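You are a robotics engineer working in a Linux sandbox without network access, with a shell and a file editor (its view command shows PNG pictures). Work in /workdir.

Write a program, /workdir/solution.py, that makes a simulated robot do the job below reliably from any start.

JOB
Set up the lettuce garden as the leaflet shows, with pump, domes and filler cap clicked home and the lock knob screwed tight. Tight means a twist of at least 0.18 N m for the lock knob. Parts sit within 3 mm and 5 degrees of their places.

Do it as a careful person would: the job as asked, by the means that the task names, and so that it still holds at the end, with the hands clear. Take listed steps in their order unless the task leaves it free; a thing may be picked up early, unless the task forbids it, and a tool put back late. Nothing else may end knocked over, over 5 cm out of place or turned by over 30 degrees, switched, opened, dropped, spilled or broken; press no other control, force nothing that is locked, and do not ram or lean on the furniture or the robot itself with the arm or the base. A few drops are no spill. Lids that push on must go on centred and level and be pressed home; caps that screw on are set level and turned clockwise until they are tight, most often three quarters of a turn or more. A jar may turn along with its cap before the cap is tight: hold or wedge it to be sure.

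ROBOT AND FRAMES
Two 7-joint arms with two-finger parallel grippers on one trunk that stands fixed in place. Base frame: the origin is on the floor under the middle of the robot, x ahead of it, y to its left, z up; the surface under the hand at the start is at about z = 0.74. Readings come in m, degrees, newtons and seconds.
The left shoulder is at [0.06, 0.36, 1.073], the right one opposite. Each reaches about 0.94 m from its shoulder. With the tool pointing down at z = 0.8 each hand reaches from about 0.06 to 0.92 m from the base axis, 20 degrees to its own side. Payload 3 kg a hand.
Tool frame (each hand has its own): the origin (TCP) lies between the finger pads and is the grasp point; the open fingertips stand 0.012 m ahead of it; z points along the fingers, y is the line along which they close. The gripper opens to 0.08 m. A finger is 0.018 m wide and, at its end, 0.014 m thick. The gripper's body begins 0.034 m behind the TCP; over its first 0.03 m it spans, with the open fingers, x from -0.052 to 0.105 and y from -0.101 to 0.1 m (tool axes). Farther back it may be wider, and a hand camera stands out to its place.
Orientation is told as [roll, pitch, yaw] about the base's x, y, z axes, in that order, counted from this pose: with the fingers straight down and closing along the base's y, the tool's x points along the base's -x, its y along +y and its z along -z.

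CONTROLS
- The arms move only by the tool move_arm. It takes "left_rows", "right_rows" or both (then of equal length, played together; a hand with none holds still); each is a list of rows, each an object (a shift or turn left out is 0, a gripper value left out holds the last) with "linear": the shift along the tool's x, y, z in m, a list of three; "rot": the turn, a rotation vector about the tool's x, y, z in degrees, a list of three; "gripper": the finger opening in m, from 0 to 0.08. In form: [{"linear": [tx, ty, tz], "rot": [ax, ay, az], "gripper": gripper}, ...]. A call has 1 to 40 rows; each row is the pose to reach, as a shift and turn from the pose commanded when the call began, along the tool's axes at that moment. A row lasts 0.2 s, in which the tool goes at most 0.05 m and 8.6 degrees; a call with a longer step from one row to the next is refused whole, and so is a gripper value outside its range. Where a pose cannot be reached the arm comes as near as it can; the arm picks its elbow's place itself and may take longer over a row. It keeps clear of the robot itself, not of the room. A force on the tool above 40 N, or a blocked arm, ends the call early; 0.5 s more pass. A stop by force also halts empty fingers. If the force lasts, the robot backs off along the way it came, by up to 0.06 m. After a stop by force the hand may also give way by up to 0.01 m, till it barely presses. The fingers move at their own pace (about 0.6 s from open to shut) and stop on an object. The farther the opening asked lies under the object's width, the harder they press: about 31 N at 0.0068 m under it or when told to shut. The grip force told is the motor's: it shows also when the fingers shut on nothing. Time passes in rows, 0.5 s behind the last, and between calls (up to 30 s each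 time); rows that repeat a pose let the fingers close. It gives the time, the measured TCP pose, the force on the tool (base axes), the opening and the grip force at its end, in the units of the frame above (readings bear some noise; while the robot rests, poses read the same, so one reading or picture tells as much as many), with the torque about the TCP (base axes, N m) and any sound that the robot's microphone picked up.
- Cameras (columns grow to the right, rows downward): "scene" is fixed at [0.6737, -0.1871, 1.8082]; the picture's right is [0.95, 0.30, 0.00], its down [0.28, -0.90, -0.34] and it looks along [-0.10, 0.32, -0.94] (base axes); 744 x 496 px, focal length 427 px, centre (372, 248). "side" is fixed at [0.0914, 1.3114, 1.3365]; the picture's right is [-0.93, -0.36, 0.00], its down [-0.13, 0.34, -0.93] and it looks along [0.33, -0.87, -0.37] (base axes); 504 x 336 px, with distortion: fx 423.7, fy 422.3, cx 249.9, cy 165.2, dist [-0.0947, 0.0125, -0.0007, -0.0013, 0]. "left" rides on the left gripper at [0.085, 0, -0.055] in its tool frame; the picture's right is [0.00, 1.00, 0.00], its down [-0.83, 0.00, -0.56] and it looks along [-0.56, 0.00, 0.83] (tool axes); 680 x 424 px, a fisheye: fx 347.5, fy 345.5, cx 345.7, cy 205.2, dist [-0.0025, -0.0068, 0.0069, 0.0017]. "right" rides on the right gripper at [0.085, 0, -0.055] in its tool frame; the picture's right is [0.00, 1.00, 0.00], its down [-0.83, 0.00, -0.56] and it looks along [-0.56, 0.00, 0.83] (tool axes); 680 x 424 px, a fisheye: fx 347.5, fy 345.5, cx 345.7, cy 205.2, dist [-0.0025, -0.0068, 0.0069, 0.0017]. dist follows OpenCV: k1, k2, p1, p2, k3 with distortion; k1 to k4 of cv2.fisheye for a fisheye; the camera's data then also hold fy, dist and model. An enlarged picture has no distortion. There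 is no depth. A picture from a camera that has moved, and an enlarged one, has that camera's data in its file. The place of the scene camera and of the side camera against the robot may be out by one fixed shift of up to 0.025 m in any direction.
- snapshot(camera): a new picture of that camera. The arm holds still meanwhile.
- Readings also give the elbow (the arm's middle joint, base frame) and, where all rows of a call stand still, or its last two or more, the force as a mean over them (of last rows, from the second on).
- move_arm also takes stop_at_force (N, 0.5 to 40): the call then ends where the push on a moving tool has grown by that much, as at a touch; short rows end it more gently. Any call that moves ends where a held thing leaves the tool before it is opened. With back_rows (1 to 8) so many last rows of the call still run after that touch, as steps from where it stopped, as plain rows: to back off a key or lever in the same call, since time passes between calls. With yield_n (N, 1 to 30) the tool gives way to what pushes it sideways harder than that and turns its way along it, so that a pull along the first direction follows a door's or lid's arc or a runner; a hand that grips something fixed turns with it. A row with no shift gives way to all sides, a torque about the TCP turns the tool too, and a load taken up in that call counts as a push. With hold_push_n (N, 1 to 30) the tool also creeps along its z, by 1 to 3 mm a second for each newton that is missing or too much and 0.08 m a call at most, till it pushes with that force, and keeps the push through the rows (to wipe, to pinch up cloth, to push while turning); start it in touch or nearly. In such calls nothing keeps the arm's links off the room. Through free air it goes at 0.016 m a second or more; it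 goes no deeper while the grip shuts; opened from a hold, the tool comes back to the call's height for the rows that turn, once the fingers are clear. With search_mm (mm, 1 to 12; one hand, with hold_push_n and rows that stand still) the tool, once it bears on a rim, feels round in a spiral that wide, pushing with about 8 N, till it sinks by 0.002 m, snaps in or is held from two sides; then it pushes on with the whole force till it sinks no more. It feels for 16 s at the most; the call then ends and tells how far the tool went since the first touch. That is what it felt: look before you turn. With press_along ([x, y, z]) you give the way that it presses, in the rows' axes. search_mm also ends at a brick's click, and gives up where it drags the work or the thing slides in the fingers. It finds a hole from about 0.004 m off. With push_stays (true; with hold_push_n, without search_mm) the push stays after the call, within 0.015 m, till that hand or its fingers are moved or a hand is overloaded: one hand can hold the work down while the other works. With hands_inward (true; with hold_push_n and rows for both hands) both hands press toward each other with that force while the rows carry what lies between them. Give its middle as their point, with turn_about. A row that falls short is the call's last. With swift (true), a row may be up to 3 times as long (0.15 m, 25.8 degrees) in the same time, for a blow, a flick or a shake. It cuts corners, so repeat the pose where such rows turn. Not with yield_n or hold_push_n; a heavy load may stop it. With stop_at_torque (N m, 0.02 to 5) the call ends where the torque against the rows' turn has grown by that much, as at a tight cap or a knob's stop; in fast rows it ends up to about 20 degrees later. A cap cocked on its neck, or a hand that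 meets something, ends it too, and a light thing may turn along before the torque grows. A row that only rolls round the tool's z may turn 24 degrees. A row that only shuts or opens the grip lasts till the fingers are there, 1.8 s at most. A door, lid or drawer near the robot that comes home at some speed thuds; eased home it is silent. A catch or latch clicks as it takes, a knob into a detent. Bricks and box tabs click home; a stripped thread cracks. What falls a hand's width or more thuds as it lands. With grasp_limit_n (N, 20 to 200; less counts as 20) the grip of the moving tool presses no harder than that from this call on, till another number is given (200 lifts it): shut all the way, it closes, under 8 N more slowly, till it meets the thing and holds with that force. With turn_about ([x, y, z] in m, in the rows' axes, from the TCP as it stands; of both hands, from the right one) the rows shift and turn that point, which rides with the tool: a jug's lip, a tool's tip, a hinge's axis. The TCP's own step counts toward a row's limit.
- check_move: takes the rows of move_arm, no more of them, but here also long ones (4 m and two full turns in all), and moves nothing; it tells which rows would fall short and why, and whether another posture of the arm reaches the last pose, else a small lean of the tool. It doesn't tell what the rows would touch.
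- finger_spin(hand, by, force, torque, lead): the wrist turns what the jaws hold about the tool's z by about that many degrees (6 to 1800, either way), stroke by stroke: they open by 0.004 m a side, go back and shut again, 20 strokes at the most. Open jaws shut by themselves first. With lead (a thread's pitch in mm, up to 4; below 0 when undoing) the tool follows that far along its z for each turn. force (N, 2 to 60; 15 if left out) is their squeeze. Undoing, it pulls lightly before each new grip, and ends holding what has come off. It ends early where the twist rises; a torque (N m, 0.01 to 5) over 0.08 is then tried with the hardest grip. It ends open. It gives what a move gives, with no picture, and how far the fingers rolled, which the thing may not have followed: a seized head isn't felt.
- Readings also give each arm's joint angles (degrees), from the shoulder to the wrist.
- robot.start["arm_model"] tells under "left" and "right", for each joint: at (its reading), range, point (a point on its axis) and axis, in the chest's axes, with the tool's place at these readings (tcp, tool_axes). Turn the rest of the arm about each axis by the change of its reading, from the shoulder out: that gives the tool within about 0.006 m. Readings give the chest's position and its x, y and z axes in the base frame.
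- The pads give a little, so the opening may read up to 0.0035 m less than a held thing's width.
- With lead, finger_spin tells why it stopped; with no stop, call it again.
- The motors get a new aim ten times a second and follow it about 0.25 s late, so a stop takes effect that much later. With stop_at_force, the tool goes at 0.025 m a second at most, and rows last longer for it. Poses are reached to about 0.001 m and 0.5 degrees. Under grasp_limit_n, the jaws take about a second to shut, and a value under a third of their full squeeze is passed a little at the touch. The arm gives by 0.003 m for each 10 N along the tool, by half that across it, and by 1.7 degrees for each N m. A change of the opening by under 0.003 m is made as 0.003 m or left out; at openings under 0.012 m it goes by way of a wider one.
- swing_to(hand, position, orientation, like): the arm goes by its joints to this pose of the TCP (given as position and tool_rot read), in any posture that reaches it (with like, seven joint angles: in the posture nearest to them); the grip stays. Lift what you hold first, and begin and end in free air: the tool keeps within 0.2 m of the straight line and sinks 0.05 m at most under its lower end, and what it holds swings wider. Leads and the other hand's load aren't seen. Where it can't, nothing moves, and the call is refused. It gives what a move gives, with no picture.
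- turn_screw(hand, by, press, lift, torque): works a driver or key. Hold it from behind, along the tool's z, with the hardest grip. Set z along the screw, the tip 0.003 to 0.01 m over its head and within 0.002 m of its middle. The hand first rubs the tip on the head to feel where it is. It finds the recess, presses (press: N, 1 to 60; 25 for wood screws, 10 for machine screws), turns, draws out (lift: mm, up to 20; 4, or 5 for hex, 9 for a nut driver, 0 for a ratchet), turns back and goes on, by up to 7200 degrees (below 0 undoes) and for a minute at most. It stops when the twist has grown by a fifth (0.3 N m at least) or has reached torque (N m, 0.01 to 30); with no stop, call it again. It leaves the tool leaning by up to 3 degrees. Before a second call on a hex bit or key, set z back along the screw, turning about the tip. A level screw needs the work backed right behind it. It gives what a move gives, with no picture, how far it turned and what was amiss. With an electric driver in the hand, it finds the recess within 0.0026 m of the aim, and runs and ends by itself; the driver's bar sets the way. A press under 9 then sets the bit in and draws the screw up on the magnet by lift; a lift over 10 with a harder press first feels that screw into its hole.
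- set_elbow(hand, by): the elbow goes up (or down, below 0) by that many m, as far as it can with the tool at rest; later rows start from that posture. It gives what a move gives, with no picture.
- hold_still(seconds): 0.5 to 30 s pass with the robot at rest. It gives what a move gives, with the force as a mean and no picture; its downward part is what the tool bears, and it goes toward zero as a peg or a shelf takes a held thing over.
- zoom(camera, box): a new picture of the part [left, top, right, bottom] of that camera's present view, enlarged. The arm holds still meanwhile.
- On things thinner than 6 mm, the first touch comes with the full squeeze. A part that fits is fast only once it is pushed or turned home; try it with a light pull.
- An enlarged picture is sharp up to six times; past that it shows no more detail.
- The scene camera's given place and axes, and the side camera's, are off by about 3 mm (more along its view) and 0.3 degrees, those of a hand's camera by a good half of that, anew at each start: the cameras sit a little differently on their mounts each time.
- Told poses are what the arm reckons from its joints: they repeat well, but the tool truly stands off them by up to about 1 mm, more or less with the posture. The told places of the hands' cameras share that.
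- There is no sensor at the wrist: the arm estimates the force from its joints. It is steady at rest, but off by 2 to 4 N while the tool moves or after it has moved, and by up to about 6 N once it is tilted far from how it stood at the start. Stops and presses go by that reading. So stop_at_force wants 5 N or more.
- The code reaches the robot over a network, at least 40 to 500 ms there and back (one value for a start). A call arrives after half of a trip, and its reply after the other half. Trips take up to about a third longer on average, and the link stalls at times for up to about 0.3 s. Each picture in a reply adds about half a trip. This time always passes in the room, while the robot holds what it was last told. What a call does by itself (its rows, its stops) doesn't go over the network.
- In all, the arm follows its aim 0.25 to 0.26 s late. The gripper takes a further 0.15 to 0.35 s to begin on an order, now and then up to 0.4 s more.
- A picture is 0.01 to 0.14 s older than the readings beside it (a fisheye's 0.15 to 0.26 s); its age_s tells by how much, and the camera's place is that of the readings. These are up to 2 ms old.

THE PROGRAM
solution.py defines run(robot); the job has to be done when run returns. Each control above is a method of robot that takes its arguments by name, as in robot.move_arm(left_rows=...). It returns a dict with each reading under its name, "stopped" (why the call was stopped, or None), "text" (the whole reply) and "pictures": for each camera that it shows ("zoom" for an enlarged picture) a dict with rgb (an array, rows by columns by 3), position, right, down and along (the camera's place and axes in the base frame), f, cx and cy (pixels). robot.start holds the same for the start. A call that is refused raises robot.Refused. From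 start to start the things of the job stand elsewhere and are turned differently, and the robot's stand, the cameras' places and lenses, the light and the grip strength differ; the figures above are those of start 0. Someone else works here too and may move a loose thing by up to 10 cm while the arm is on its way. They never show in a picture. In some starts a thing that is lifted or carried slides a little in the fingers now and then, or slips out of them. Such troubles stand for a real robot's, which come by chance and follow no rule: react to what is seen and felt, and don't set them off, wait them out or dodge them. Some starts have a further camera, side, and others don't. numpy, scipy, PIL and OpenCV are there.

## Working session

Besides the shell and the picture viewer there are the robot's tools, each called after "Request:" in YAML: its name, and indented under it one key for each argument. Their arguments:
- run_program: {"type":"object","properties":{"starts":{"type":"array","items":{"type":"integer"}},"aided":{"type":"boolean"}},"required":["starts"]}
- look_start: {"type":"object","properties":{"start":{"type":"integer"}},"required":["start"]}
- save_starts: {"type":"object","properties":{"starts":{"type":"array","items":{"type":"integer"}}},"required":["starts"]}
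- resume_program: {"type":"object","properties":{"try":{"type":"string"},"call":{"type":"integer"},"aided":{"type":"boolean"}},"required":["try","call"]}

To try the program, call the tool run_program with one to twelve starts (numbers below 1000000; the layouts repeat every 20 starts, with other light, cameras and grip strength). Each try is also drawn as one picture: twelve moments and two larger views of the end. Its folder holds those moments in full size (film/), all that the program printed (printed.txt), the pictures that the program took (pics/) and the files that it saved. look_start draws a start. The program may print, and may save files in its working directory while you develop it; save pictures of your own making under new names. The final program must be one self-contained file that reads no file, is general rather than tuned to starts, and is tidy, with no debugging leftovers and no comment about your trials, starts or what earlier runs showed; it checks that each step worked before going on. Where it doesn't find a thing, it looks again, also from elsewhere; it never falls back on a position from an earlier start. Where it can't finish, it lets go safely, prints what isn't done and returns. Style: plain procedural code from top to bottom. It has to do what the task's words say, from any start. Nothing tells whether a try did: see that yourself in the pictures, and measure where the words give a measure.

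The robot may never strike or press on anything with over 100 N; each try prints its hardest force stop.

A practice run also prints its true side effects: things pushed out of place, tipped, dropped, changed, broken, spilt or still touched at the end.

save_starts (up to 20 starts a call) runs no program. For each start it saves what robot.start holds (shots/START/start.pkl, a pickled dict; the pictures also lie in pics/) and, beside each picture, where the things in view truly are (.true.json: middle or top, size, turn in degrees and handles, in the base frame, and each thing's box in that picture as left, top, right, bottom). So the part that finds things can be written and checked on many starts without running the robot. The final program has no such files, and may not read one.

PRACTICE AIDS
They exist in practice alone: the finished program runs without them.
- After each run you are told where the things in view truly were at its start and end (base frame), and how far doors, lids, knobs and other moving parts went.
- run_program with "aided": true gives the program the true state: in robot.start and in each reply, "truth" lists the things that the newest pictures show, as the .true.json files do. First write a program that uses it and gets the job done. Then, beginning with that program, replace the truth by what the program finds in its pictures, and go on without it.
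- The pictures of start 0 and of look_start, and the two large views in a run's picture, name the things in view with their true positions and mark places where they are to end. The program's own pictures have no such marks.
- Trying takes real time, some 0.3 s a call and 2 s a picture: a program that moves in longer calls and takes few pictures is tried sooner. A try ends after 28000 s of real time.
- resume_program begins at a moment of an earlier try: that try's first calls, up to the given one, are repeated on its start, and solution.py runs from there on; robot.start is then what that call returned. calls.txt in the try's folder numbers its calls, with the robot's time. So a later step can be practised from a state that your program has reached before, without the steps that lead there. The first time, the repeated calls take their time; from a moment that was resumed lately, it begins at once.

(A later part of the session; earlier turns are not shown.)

```bash
cd /workdir && cat dev/ends.py && python dev/ends.py runs/068_* && ls runs/068_start189 && ls runs/068_start189/film && ls runs/068_start189/pics | tail -5 && cat runs/068_start189/printed.txt && df -h . | tail -1
```

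```text
"""sheet of the garden in the last film frame of each try"""
import sys, glob, cv2, numpy as np
ims = []
for d in sys.argv[1:]:
    fs = sorted(glob.glob(d + '/film/*.png')); a = cv2.imread(fs[-1]); b = a.astype(np.float32)
    g = ((b[..., 1] > 1.25 * b[..., 2]) & (b[..., 1] > 1.25 * b[..., 0]) & (b[..., 1] > 40)).astype(np.float32)
    s = cv2.GaussianBlur(g, (0, 0), a.shape[0] / 25); y, x = np.unravel_index(s.argmax(), s.shape); k = a.shape[0] // 4
    c = cv2.resize(cv2.getRectSubPix(a, (2 * k, 2 * k), (float(x), float(y))), (420, 420), interpolation=cv2.INTER_CUBIC)
    cv2.putText(c, d.split('start')[-1], (4, 22), 0, .7, (0, 0, 255), 2, cv2.LINE_AA); ims.append(c)
while len(ims) % 3: ims.append(ims[0] * 0)
cv2.imwrite('/tmp/m.png', np.vstack([np.hstack(ims[i:i + 3]) for i in range(0, len(ims), 3)]))
calls.txt
film
film.png
pics
printed.txt
solution.py
00_0s.png
01_36s.png
02_109s.png
03_161s.png
04_228s.png
05_318s.png
06_490s.png
07_670s.png
08_826s.png
09_965s.png
10_1190s.png
11_1441s.png
776_zoom.png
778_zoom.json
778_zoom.png
780_zoom.json
780_zoom.png
At the dome: the dome is not where it was.
The lettuce garden is set up.
/dev/vda        252G   20G   62G  25% /
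```

View /tmp/m.png

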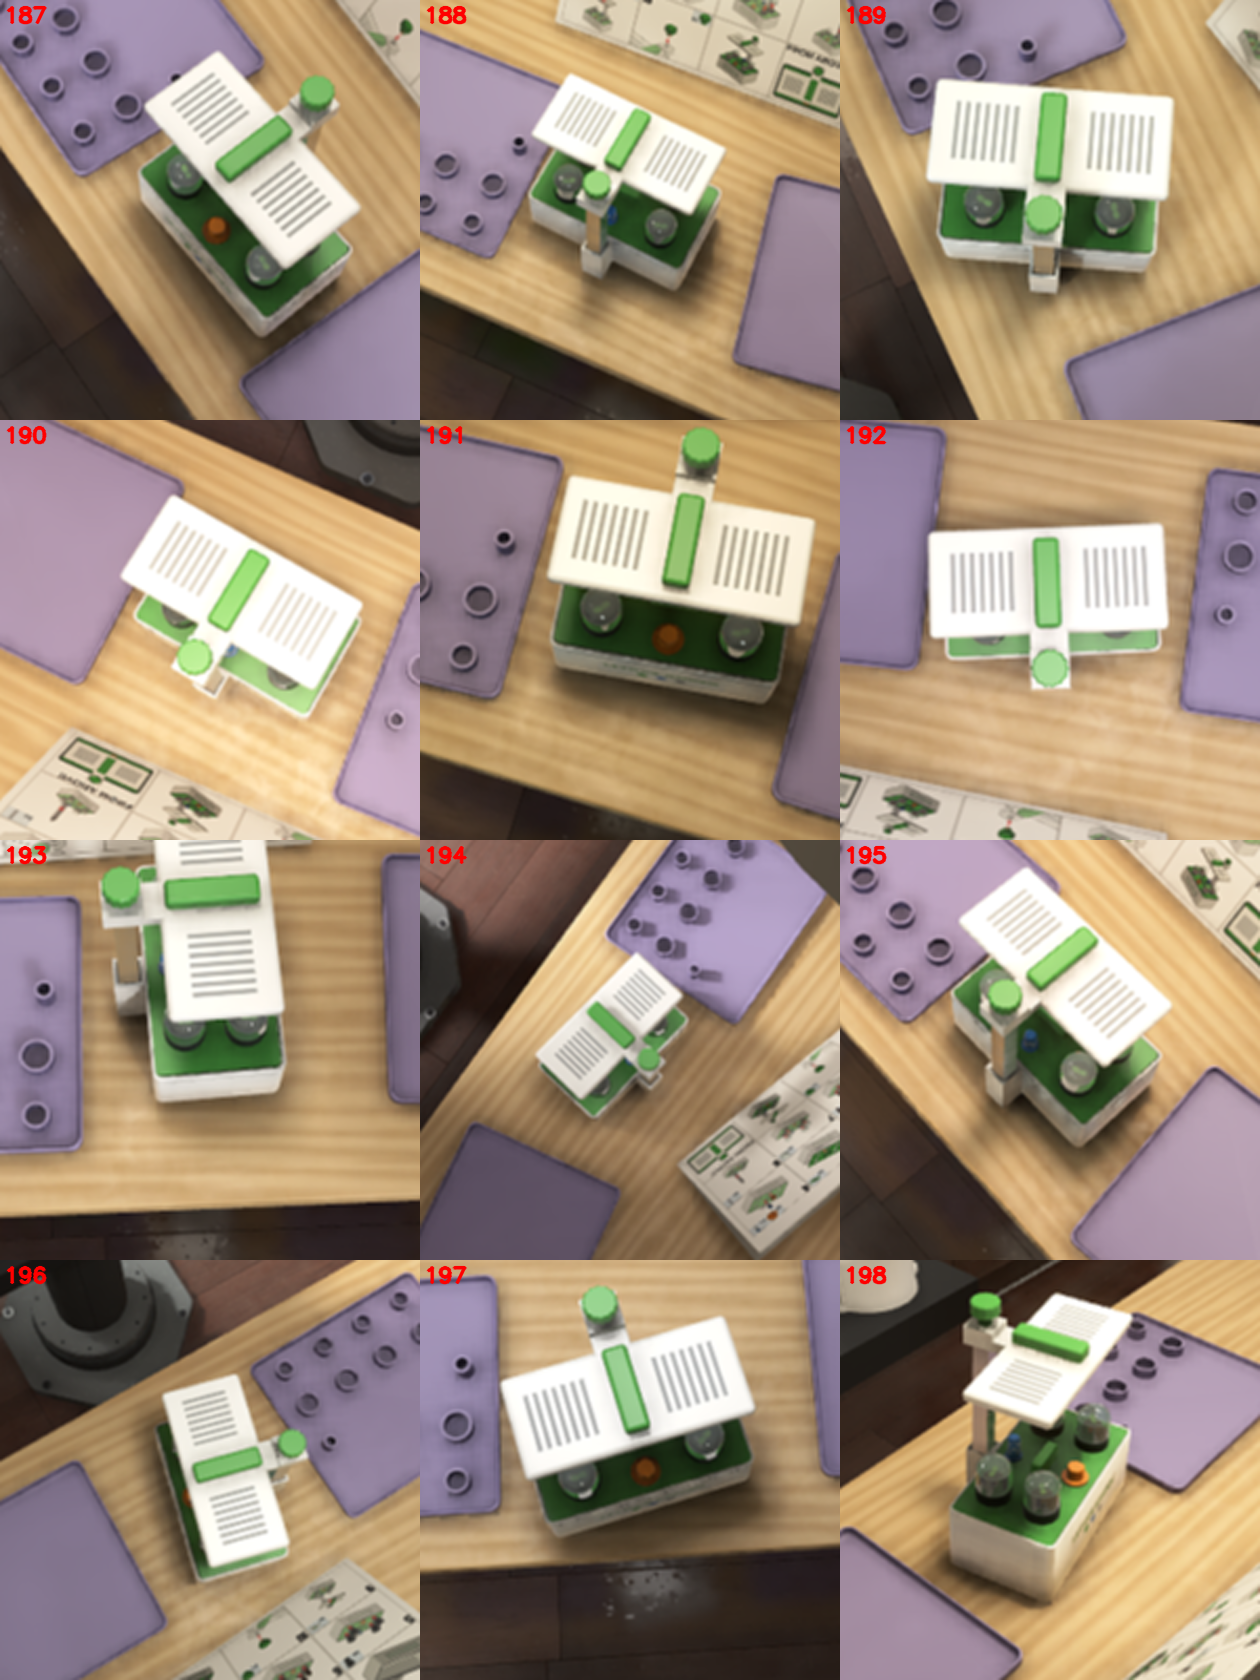

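Request:
run_program:
  starts: [199,200,201,202,203,204,205,206]
  aided: false

```text
start 199: the program ran to its end; ended at 1195 s after 712 calls; force stops 0; side effects: none; picture: runs/069_start199/film.png
truly, at the start (base frame, m): garden base middle [0.703, -0.006, 0.782], turned 27.0 degrees; grow deck middle [0.762, 0.315, 0.757], turned -90.0 degrees; water gauge middle [0.725, 0.175, 0.785], turned -90.0 degrees; grow basket middle [0.662, 0.387, 0.771], turned -90.0 degrees; seed plug middle [0.603, 0.387, 0.774], turned -90.0 degrees; grow basket middle [0.662, 0.319, 0.771], turned -90.0 degrees; seed plug middle [0.603, 0.319, 0.774], turned -90.0 degrees; grow basket middle [0.662, 0.251, 0.771], turned -90.0 degrees; seed plug middle [0.603, 0.251, 0.774], turned -90.0 degrees; grow basket middle [0.662, 0.183, 0.771], turned -90.0 degrees; seed plug middle [0.603, 0.183, 0.774], turned -90.0 degrees; lamp post middle [0.801, -0.421, 0.859], turned -86.0 degrees; lamp hood middle [0.744, -0.283, 0.757], turned -86.0 degrees; water pump middle [0.79, 0.175, 0.768], turned -90.0 degrees; grow dome middle [0.602, -0.216, 0.762], turned -86.0 degrees; grow dome middle [0.607, -0.282, 0.762], turned -86.0 degrees
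truly, at the end (base frame, m): garden base middle [0.702, -0.005, 0.782], turned 27.0 degrees; grow deck middle [0.709, -0.017, 0.832], turned 27.0 degrees; water gauge middle [0.693, 0.016, 0.811], turned -122.0 degrees; grow basket middle [0.666, -0.068, 0.812], turned -106.0 degrees; seed plug middle [0.666, -0.069, 0.819], turned -63.0 degrees; grow basket middle [0.642, -0.022, 0.812], turned -106.0 degrees; seed plug middle [0.643, -0.022, 0.819], turned -64.0 degrees; grow basket middle [0.777, -0.012, 0.812], turned -169.0 degrees; seed plug middle [0.777, -0.013, 0.819], turned -108.0 degrees; grow basket middle [0.752, 0.035, 0.812], turned -122.0 degrees; seed plug middle [0.752, 0.035, 0.819], turned -92.0 degrees; lamp post middle [0.676, 0.048, 0.881], turned -63.0 degrees; lamp hood middle [0.699, 0.001, 0.978], turned 27.0 degrees; water pump middle [0.709, -0.017, 0.77], turned -153.0 degrees; grow dome middle [0.752, 0.035, 0.855], turned -118.0 degrees; grow dome middle [0.777, -0.012, 0.855], turned -56.0 degrees
The lettuce garden is set up.

start 200: the program ran to its end; ended at 1228 s after 743 calls; force stops 1, the hardest at 40 N; side effects: none; picture: runs/069_start200/film.png
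truly, at the start (base frame, m): garden base middle [0.588, 0.155, 0.782], turned -84.0 degrees; grow deck middle [0.612, 0.465, 0.757], turned -90.0 degrees; water gauge middle [0.575, 0.325, 0.785], turned -90.0 degrees; grow basket middle [0.512, 0.537, 0.771], turned -90.0 degrees; seed plug middle [0.453, 0.537, 0.774], turned -90.0 degrees; grow basket middle [0.512, 0.469, 0.771], turned -90.0 degrees; seed plug middle [0.453, 0.469, 0.774], turned -90.0 degrees; grow basket middle [0.512, 0.401, 0.771], turned -90.0 degrees; seed plug middle [0.453, 0.401, 0.774], turned -90.0 degrees; grow basket middle [0.512, 0.333, 0.771], turned -90.0 degrees; seed plug middle [0.453, 0.333, 0.774], turned -90.0 degrees; lamp post middle [0.656, -0.269, 0.859], turned -91.0 degrees; lamp hood middle [0.611, -0.126, 0.757], turned -91.0 degrees; water pump middle [0.64, 0.325, 0.768], turned -90.0 degrees; grow dome middle [0.457, 0.064, 0.758], turned -30.0 degrees; grow dome middle [0.475, -0.112, 0.762], turned -91.0 degrees
truly, at the end (base frame, m): garden base middle [0.59, 0.154, 0.782], turned -84.0 degrees; grow deck middle [0.576, 0.152, 0.832], turned -84.0 degrees; water gauge middle [0.612, 0.156, 0.811], turned -99.0 degrees; grow basket middle [0.609, 0.094, 0.812], turned -85.0 degrees; seed plug middle [0.609, 0.095, 0.819], turned -85.0 degrees; grow basket middle [0.556, 0.088, 0.812], turned -129.0 degrees; seed plug middle [0.556, 0.088, 0.819], turned -112.0 degrees; grow basket middle [0.543, 0.211, 0.812], turned -128.0 degrees; seed plug middle [0.597, 0.216, 0.819], turned -115.0 degrees; grow basket middle [0.597, 0.216, 0.812], turned -54.0 degrees; seed plug middle [0.544, 0.211, 0.819], turned -84.0 degrees; lamp post middle [0.648, 0.16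, 0.881], turned -84.0 degrees; lamp hood middle [0.596, 0.154, 0.978], turned -85.0 degrees; water pump middle [0.576, 0.152, 0.77], turned -84.0 degrees; grow dome middle [0.543, 0.211, 0.855], turned -27.0 degrees; grow dome middle [0.597, 0.216, 0.855], turned -41.0 degrees
The lettuce garden is set up.

start 201: the program ran to its end; ended at 1416 s after 759 calls; force stops 0; side effects: none; picture: runs/069_start201/film.png
truly, at the start (base frame, m): garden base middle [0.641, 0.156, 0.782], turned -7.0 degrees; grow deck middle [0.717, 0.445, 0.757], turned -87.0 degrees; water gauge middle [0.688, 0.304, 0.785], turned -87.0 degrees; grow basket middle [0.613, 0.512, 0.771], turned -87.0 degrees; seed plug middle [0.554, 0.508, 0.774], turned -87.0 degrees; grow basket middle [0.617, 0.444, 0.771], turned -87.0 degrees; seed plug middle [0.558, 0.44, 0.774], turned -87.0 degrees; grow basket middle [0.62, 0.376, 0.771], turned -87.0 degrees; seed plug middle [0.562, 0.372, 0.774], turned -87.0 degrees; grow basket middle [0.624, 0.308, 0.771], turned -87.0 degrees; seed plug middle [0.566, 0.304, 0.774], turned -87.0 degrees; lamp post middle [0.755, -0.273, 0.859], turned -93.0 degrees; lamp hood middle [0.717, -0.129, 0.757], turned -93.0 degrees; water pump middle [0.753, 0.307, 0.768], turned -87.0 degrees; grow dome middle [0.719, 0.031, 0.758], turned -104.0 degrees; grow dome middle [0.582, -0.109, 0.762], turned -93.0 degrees
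truly, at the end (base frame, m): garden base middle [0.643, 0.156, 0.782], turned -7.0 degrees; grow deck middle [0.641, 0.143, 0.832], turned -7.0 degrees; water gauge middle [0.647, 0.179, 0.811], turned -34.0 degrees; grow basket middle [0.701, 0.109, 0.812], turned -168.0 degrees; seed plug middle [0.706, 0.162, 0.819], turned -83.0 degrees; grow basket middle [0.584, 0.177, 0.812], turned -49.0 degrees; seed plug middle [0.701, 0.109, 0.819], turned -63.0 degrees; grow basket middle [0.576, 0.126, 0.812], turned -80.0 degrees; seed plug middle [0.576, 0.127, 0.819], turned -65.0 degrees; grow basket middle [0.707, 0.162, 0.812], turned -138.0 degrees; seed plug middle [0.584, 0.177, 0.819], turned -65.0 degrees; lamp post middle [0.651, 0.215, 0.881], turned -97.0 degrees; lamp hood middle [0.644, 0.163, 0.978], turned -8.0 degrees; water pump middle [0.641, 0.143, 0.77], turned -8.0 degrees; grow dome middle [0.707, 0.162, 0.855], turned 175.0 degrees; grow dome middle [0.584, 0.177, 0.855], turned -101.0 degrees
The lettuce garden is set up.

start 202: the program ran to its end; ended at 1466 s after 712 calls; force stops 1, the hardest at 40 N; side effects: none; picture: runs/069_start202/film.png
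truly, at the start (base frame, m): garden base middle [0.48, -0.009, 0.782], turned -3.0 degrees; grow deck middle [0.612, 0.265, 0.757], turned -90.0 degrees; water gauge middle [0.575, 0.125, 0.785], turned -90.0 degrees; grow basket middle [0.512, 0.337, 0.771], turned -90.0 degrees; seed plug middle [0.453, 0.337, 0.774], turned -90.0 degrees; grow basket middle [0.512, 0.269, 0.771], turned -90.0 degrees; seed plug middle [0.453, 0.269, 0.774], turned -90.0 degrees; grow basket middle [0.512, 0.201, 0.771], turned -90.0 degrees; seed plug middle [0.453, 0.201, 0.774], turned -90.0 degrees; grow basket middle [0.512, 0.133, 0.771], turned -90.0 degrees; seed plug middle [0.453, 0.133, 0.774], turned -90.0 degrees; lamp post middle [0.653, -0.432, 0.859], turned -81.0 degrees; lamp hood middle [0.585, -0.299, 0.757], turned -81.0 degrees; water pump middle [0.64, 0.125, 0.768], turned -90.0 degrees; grow dome middle [0.411, -0.133, 0.758], turned 44.0 degrees; grow dome middle [0.449, -0.308, 0.762], turned -81.0 degrees
truly, at the end (base frame, m): garden base middle [0.481, -0.007, 0.782], turned -2.0 degrees; grow deck middle [0.481, -0.021, 0.832], turned -2.0 degrees; water gauge middle [0.483, 0.015, 0.811], turned -92.0 degrees; grow basket middle [0.418, -0.046, 0.812], turned -64.0 degrees; seed plug middle [0.418, -0.045, 0.819], turned -62.0 degrees; grow basket middle [0.421, 0.008, 0.812], turned -46.0 degrees; seed plug middle [0.421, 0.009, 0.819], turned -62.0 degrees; grow basket middle [0.543, -0.05, 0.812], turned -49.0 degrees; seed plug middle [0.544, -0.05, 0.819], turned -124.0 degrees; grow basket middle [0.545, 0.003, 0.812], turned -133.0 degrees; seed plug middle [0.545, 0.003, 0.819], turned -45.0 degrees; lamp post middle [0.484, 0.052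, 0.881], turned -92.0 degrees; lamp hood middle [0.482, -0.001, 0.978], turned -3.0 degrees; water pump middle [0.48, -0.021, 0.77], turned -2.0 degrees; grow dome middle [0.545, 0.003, 0.855], turned 14.0 degrees; grow dome middle [0.421, 0.008, 0.855], turned -54.0 degrees
The lettuce garden is set up.

start 203: the program ran to its end; ended at 1326 s after 733 calls; force stops 0; side effects: none; picture: runs/069_start203/film.png
truly, at the start (base frame, m): garden base middle [0.634, 0.02, 0.782], turned 169.0 degrees; grow deck middle [0.712, 0.315, 0.757], turned -90.0 degrees; water gauge middle [0.675, 0.175, 0.785], turned -90.0 degrees; grow basket middle [0.612, 0.387, 0.771], turned -90.0 degrees; seed plug middle [0.553, 0.387, 0.774], turned -90.0 degrees; grow basket middle [0.612, 0.319, 0.771], turned -90.0 degrees; seed plug middle [0.553, 0.319, 0.774], turned -90.0 degrees; grow basket middle [0.612, 0.251, 0.771], turned -90.0 degrees; seed plug middle [0.553, 0.251, 0.774], turned -90.0 degrees; grow basket middle [0.612, 0.183, 0.771], turned -90.0 degrees; seed plug middle [0.553, 0.183, 0.774], turned -90.0 degrees; lamp post middle [0.73, -0.447, 0.859], turned -95.0 degrees; lamp hood middle [0.697, -0.302, 0.757], turned -95.0 degrees; water pump middle [0.74, 0.175, 0.768], turned -90.0 degrees; grow dome middle [0.535, -0.117, 0.758], turned -31.0 degrees; grow dome middle [0.563, -0.277, 0.762], turned -95.0 degrees
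truly, at the end (base frame, m): garden base middle [0.634, 0.02, 0.782], turned 169.0 degrees; grow deck middle [0.637, 0.034, 0.832], turned 169.0 degrees; water gauge middle [0.63, -0.002, 0.811], turned -41.0 degrees; grow basket middle [0.702, 0.048, 0.812], turned -76.0 degrees; seed plug middle [0.703, 0.048, 0.819], turned -117.0 degrees; grow basket middle [0.692, -0.004, 0.812], turned -56.0 degrees; seed plug middle [0.692, -0.004, 0.819], turned -116.0 degrees; grow basket middle [0.58, 0.072, 0.812], turned -62.0 degrees; seed plug middle [0.581, 0.072, 0.819], turned -115.0 degrees; grow basket middle [0.57, 0.018, 0.812], turned -57.0 degrees; seed plug middle [0.57, 0.018, 0.819], turned -56.0 degrees; lamp post middle [0.623, -0.038, 0.881], turned -101.0 degrees; lamp hood middle [0.632, 0.013, 0.978], turned 169.0 degrees; water pump middle [0.636, 0.034, 0.77], turned -11.0 degrees; grow dome middle [0.57, 0.018, 0.855], turned -28.0 degrees; grow dome middle [0.58, 0.072, 0.855], turned -76.0 degrees
At the hood: the hood is not where it was.
The lettuce garden is set up.

start 204: the program ran to its end; ended at 1377 s after 714 calls; force stops 0; side effects: none; picture: runs/069_start204/film.png
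truly, at the start (base frame, m): garden base middle [0.59, -0.006, 0.782], turned -93.0 degrees; grow deck middle [0.612, 0.315, 0.757], turned -90.0 degrees; water gauge middle [0.575, 0.175, 0.785], turned -90.0 degrees; grow basket middle [0.512, 0.387, 0.771], turned -90.0 degrees; seed plug middle [0.453, 0.387, 0.774], turned -90.0 degrees; grow basket middle [0.512, 0.319, 0.771], turned -90.0 degrees; seed plug middle [0.453, 0.319, 0.774], turned -90.0 degrees; grow basket middle [0.512, 0.251, 0.771], turned -90.0 degrees; seed plug middle [0.453, 0.251, 0.774], turned -90.0 degrees; grow basket middle [0.512, 0.183, 0.771], turned -90.0 degrees; seed plug middle [0.453, 0.183, 0.774], turned -90.0 degrees; lamp post middle [0.637, -0.41, 0.859], turned -85.0 degrees; lamp hood middle [0.577, -0.273, 0.757], turned -85.0 degrees; water pump middle [0.64, 0.175, 0.768], turned -90.0 degrees; grow dome middle [0.449, -0.092, 0.758], turned 159.0 degrees; grow dome middle [0.44, -0.274, 0.762], turned -85.0 degrees
truly, at the end (base frame, m): garden base middle [0.59, -0.006, 0.782], turned -93.0 degrees; grow deck middle [0.577, -0.005, 0.832], turned -93.0 degrees; water gauge middle [0.613, -0.007, 0.811], turned -93.0 degrees; grow basket middle [0.553, 0.058, 0.812], turned -48.0 degrees; seed plug middle [0.553, 0.058, 0.819], turned -63.0 degrees; grow basket middle [0.607, 0.055, 0.812], turned -47.0 degrees; seed plug middle [0.608, 0.054, 0.819], turned -64.0 degrees; grow basket middle [0.547, -0.066, 0.812], turned -48.0 degrees; seed plug middle [0.547, -0.065, 0.819], turned -61.0 degrees; grow basket middle [0.599, -0.069, 0.812], turned -65.0 degrees; seed plug middle [0.599, -0.07, 0.819], turned -94.0 degrees; lamp post middle [0.649,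 -0.01, 0.881], turned -93.0 degrees; lamp hood middle [0.597, -0.007, 0.978], turned -94.0 degrees; water pump middle [0.576, -0.006, 0.77], turned -93.0 degrees; grow dome middle [0.599, -0.069, 0.855], turned 155.0 degrees; grow dome middle [0.547, -0.066, 0.855], turned -88.0 degrees
The lettuce garden is set up.

start 205: the program ran to its end; ended at 1342 s after 714 calls; force stops 0; side effects: none; picture: runs/069_start205/film.png
truly, at the start (base frame, m): garden base middle [0.541, 0.055, 0.782], turned -90.0 degrees; grow deck middle [0.562, 0.365, 0.757], turned -90.0 degrees; water gauge middle [0.525, 0.225, 0.785], turned -90.0 degrees; grow basket middle [0.462, 0.437, 0.771], turned -90.0 degrees; seed plug middle [0.403, 0.437, 0.774], turned -90.0 degrees; grow basket middle [0.462, 0.369, 0.771], turned -90.0 degrees; seed plug middle [0.403, 0.369, 0.774], turned -90.0 degrees; grow basket middle [0.462, 0.301, 0.771], turned -90.0 degrees; seed plug middle [0.403, 0.301, 0.774], turned -90.0 degrees; grow basket middle [0.462, 0.233, 0.771], turned -90.0 degrees; seed plug middle [0.403, 0.233, 0.774], turned -90.0 degrees; lamp post middle [0.597, -0.379, 0.859], turned -90.0 degrees; lamp hood middle [0.55, -0.237, 0.757], turned -90.0 degrees; water pump middle [0.59, 0.225, 0.768], turned -90.0 degrees; grow dome middle [0.411, -0.036, 0.758], turned -13.0 degrees; grow dome middle [0.414, -0.225, 0.762], turned -90.0 degrees
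truly, at the end (base frame, m): garden base middle [0.544, 0.052, 0.782], turned -91.0 degrees; grow deck middle [0.53, 0.052, 0.832], turned -91.0 degrees; water gauge middle [0.566, 0.052, 0.811], turned -92.0 degrees; grow basket middle [0.557, 0.113, 0.812], turned -92.0 degrees; seed plug middle [0.557, 0.114, 0.819], turned -92.0 degrees; grow basket middle [0.505, 0.114, 0.812], turned -35.0 degrees; seed plug middle [0.505, 0.113, 0.819], turned -63.0 degrees; grow basket middle [0.502, -0.008, 0.812], turned -46.0 degrees; seed plug middle [0.502, -0.008, 0.819], turned -92.0 degrees; grow basket middle [0.556, -0.01, 0.812], turned -61.0 degrees; seed plug middle [0.557, -0.01, 0.819], turned -78.0 degrees; lamp post middle [0.603, 0.05, 0.881], turned -91.0 degrees; lamp hood middle [0.55, 0.051, 0.978], turned -92.0 degrees; water pump middle [0.53, 0.053, 0.77], turned -91.0 degrees; grow dome middle [0.556, -0.01, 0.855], turned -44.0 degrees; grow dome middle [0.502, -0.008, 0.855], turned -91.0 degrees
The lettuce garden is set up.

start 206: the program ran to its end; ended at 1402 s after 713 calls; force stops 0; side effects: none; picture: runs/069_start206/film.png
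truly, at the start (base frame, m): garden base middle [0.559, 0.04, 0.782], turned 31.0 degrees; grow deck middle [0.612, 0.365, 0.757], turned -90.0 degrees; water gauge middle [0.575, 0.225, 0.785], turned -90.0 degrees; grow basket middle [0.512, 0.437, 0.771], turned -90.0 degrees; seed plug middle [0.453, 0.437, 0.774], turned -90.0 degrees; grow basket middle [0.512, 0.369, 0.771], turned -90.0 degrees; seed plug middle [0.453, 0.369, 0.774], turned -90.0 degrees; grow basket middle [0.512, 0.301, 0.771], turned -90.0 degrees; seed plug middle [0.453, 0.301, 0.774], turned -90.0 degrees; grow basket middle [0.512, 0.233, 0.771], turned -90.0 degrees; seed plug middle [0.453, 0.233, 0.774], turned -90.0 degrees; lamp post middle [0.656, -0.35, 0.859], turned -86.0 degrees; lamp hood middle [0.6, -0.211, 0.757], turned -86.0 degrees; water pump middle [0.64, 0.225, 0.768], turned -90.0 degrees; grow dome middle [0.458, -0.143, 0.762], turned -86.0 degrees; grow dome middle [0.463, -0.209, 0.762], turned -86.0 degrees
truly, at the end (base frame, m): garden base middle [0.56, 0.041, 0.782], turned 31.0 degrees; grow deck middle [0.567, 0.03, 0.832], turned 31.0 degrees; water gauge middle [0.549, 0.061, 0.811], turned -120.0 degrees; grow basket middle [0.5, 0.02, 0.812], turned -102.0 degrees; seed plug middle [0.499, 0.021, 0.819], turned -88.0 degrees; grow basket middle [0.527, -0.025, 0.812], turned -102.0 degrees; seed plug middle [0.527, -0.024, 0.819], turned -115.0 degrees; grow basket middle [0.634, 0.038, 0.812], turned -103.0 degrees; seed plug middle [0.634, 0.038, 0.819], turned -117.0 degrees; grow basket middle [0.606, 0.084, 0.812], turned -134.0 degrees; seed plug middle [0.606, 0.085, 0.819], turned -89.0 degrees; lamp post middle [0.53, 0.092,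 0.881], turned -59.0 degrees; lamp hood middle [0.556, 0.047, 0.978], turned 31.0 degrees; water pump middle [0.567, 0.029, 0.77], turned -149.0 degrees; grow dome middle [0.606, 0.084, 0.855], turned -120.0 degrees; grow dome middle [0.634, 0.038, 0.855], turned -52.0 degrees
The lettuce garden is set up.
```

```bash
cd /workdir && cat > dev/decks.py <<'EOF'
"""the program's own wide picture of the deck just before the post goes in"""
import sys, glob, cv2, numpy as np
ims = []
for d in sys.argv[1:]:
    fs = sorted(glob.glob(d + '/pics/*_zoom.png'))[-22:]
    def score(f):
        b = cv2.imread(f).astype(np.float32)
        g = ((b[..., 1] > 1.2 * b[..., 2]) & (b[..., 1] > 1.2 * b[..., 0])).mean()
        o = ((b[..., 2] > 1.6 * b[..., 1]) & (b[..., 1] > 1.8 * b[..., 0]) & (b[..., 2] > 70)).mean()
        return min(g, .12) * min(o, .003)
    f = max(fs, key=lambda f: (round(score(f), 6), f))
    c = cv2.resize(cv2.imread(f), (380, 380), interpolation=cv2.INTER_AREA)
    cv2.putText(c, d.split('start')[-1] + ' ' + f.split('/')[-1][:3], (4, 22), 0, .7, (0, 0, 255), 2, cv2.LINE_AA); ims.append(c)
while len(ims) % 4: ims.append(ims[0] * 0)
cv2.imwrite('/tmp/d.png', np.vstack([np.hstack(ims[i:i + 4]) for i in range(0, len(ims), 4)]))
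EOF
python dev/decks.py runs/068_*; ls runs/068_start190/pics | wc -l
```

```text
302
```

View /tmp/d.png

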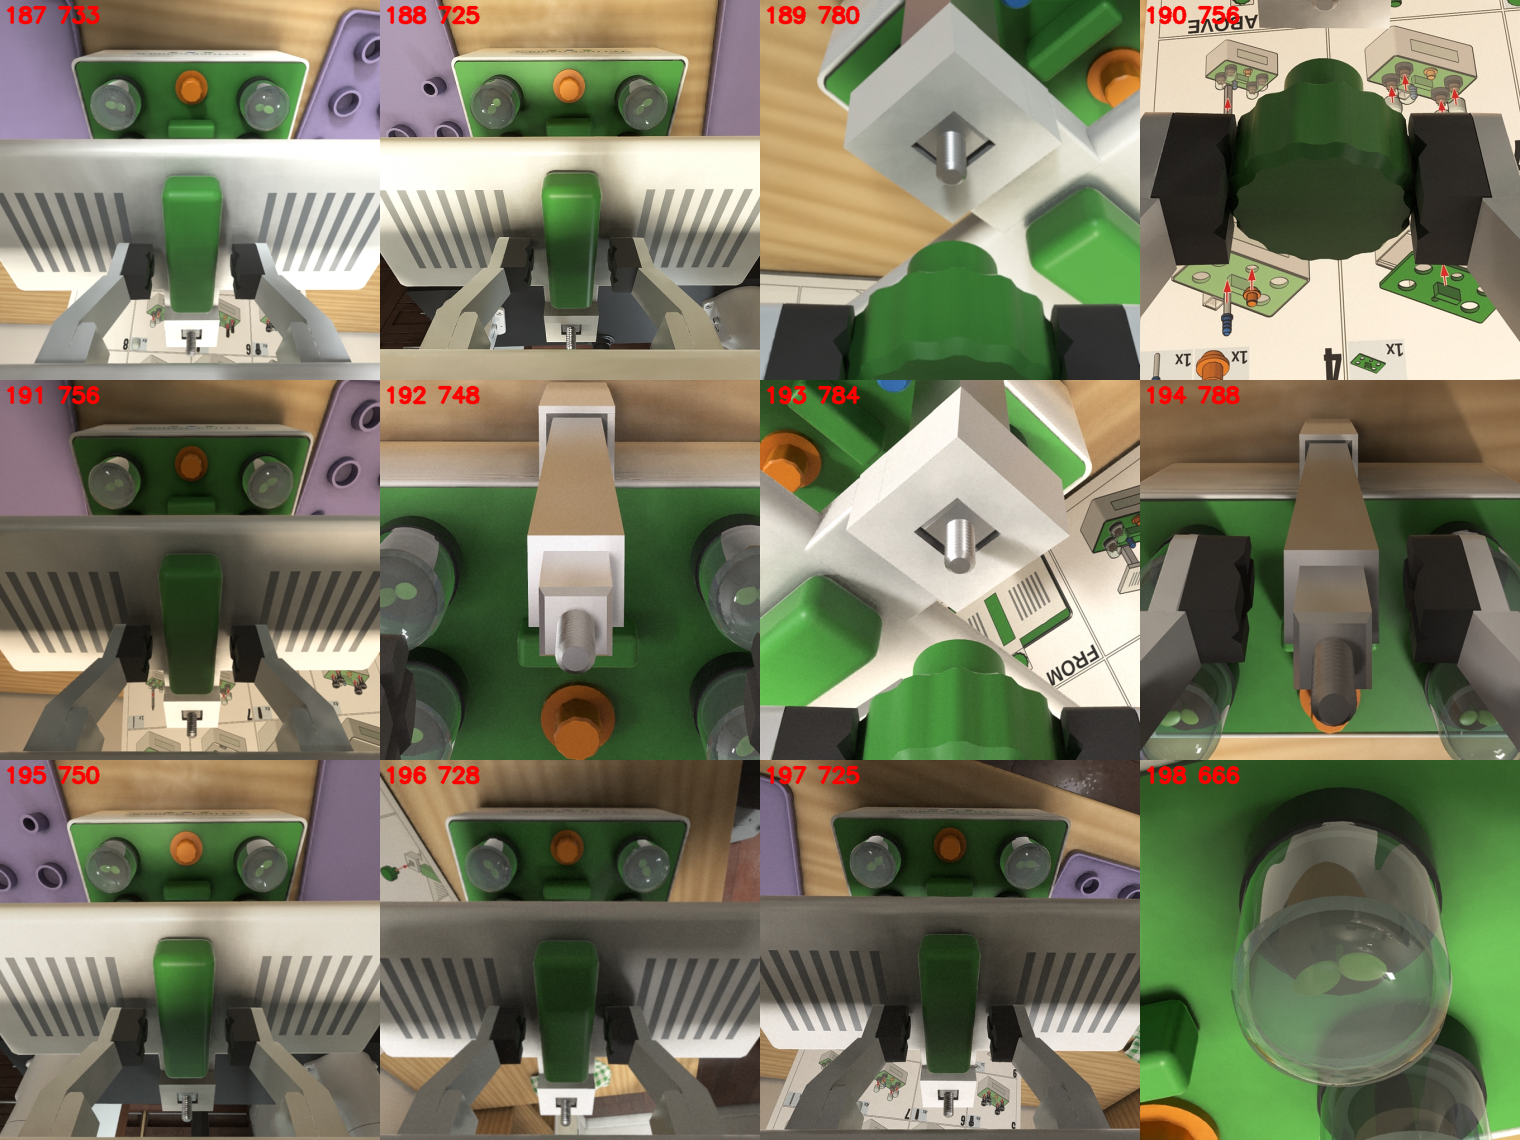

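```bash
cd /workdir && python dev/ends.py runs/069_* && python - <<'EOF'
import glob, cv2, numpy as np
ims = []
for d in ['runs/068_start190'] + sorted(glob.glob('runs/069_*')):
    fs = sorted(glob.glob(d + '/pics/*_zoom.png'))
    for k in (-12, -6):
        c = cv2.resize(cv2.imread(fs[k]), (300, 300), interpolation=cv2.INTER_AREA)
        cv2.putText(c, d.split('start')[-1], (4, 22), 0, .7, (0, 0, 255), 2, cv2.LINE_AA); ims.append(c)
cv2.imwrite('/tmp/d.png', np.vstack([np.hstack(ims[i:i + 6]) for i in range(0, len(ims), 6)]))
EOF
cmp solution.py dev/final_068.py && cmp solution.py runs/069_start206/solution.py && echo same
```

```text
same
```

View /tmp/m.png

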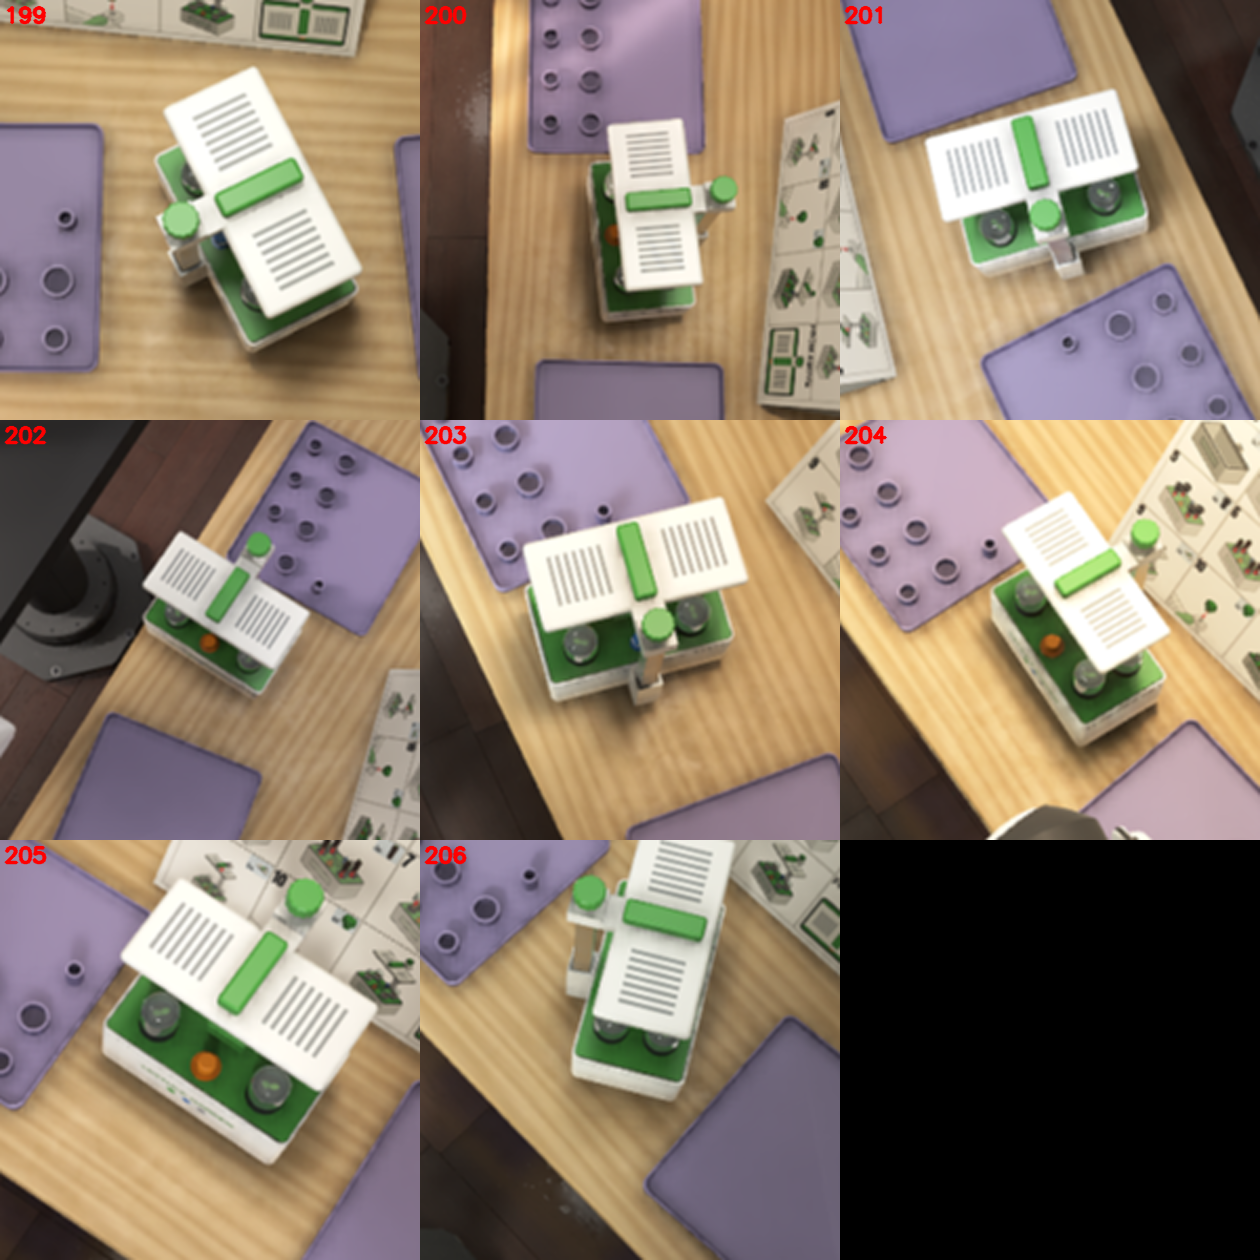

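View /tmp/d.png

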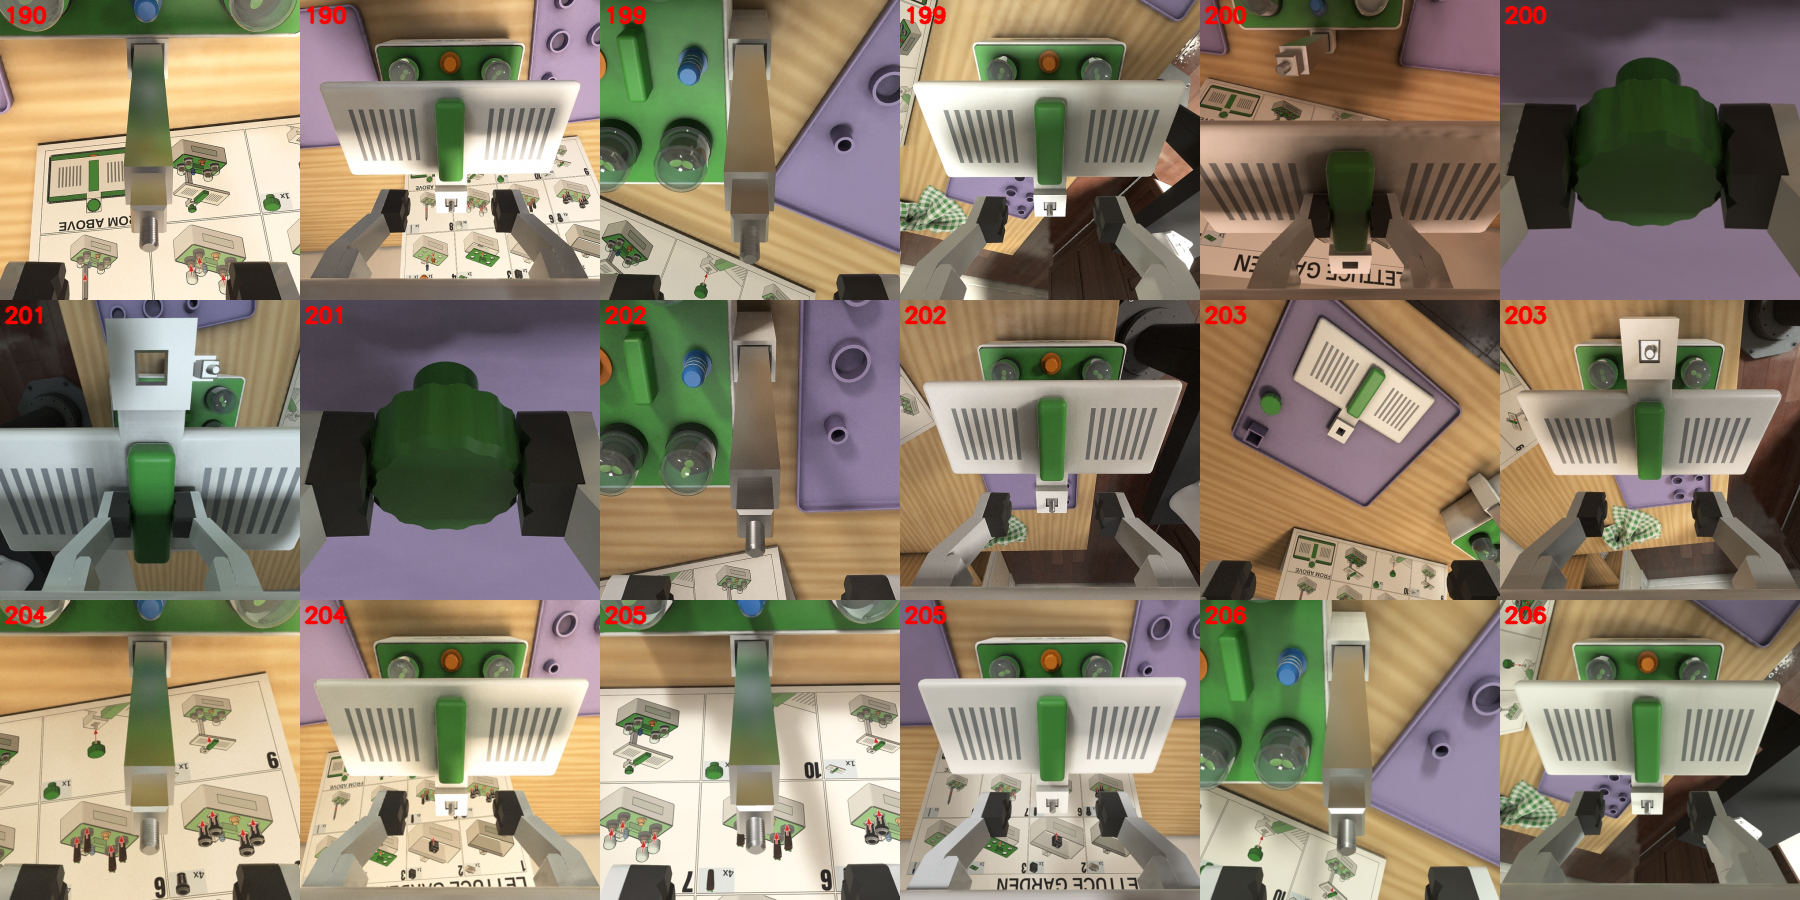

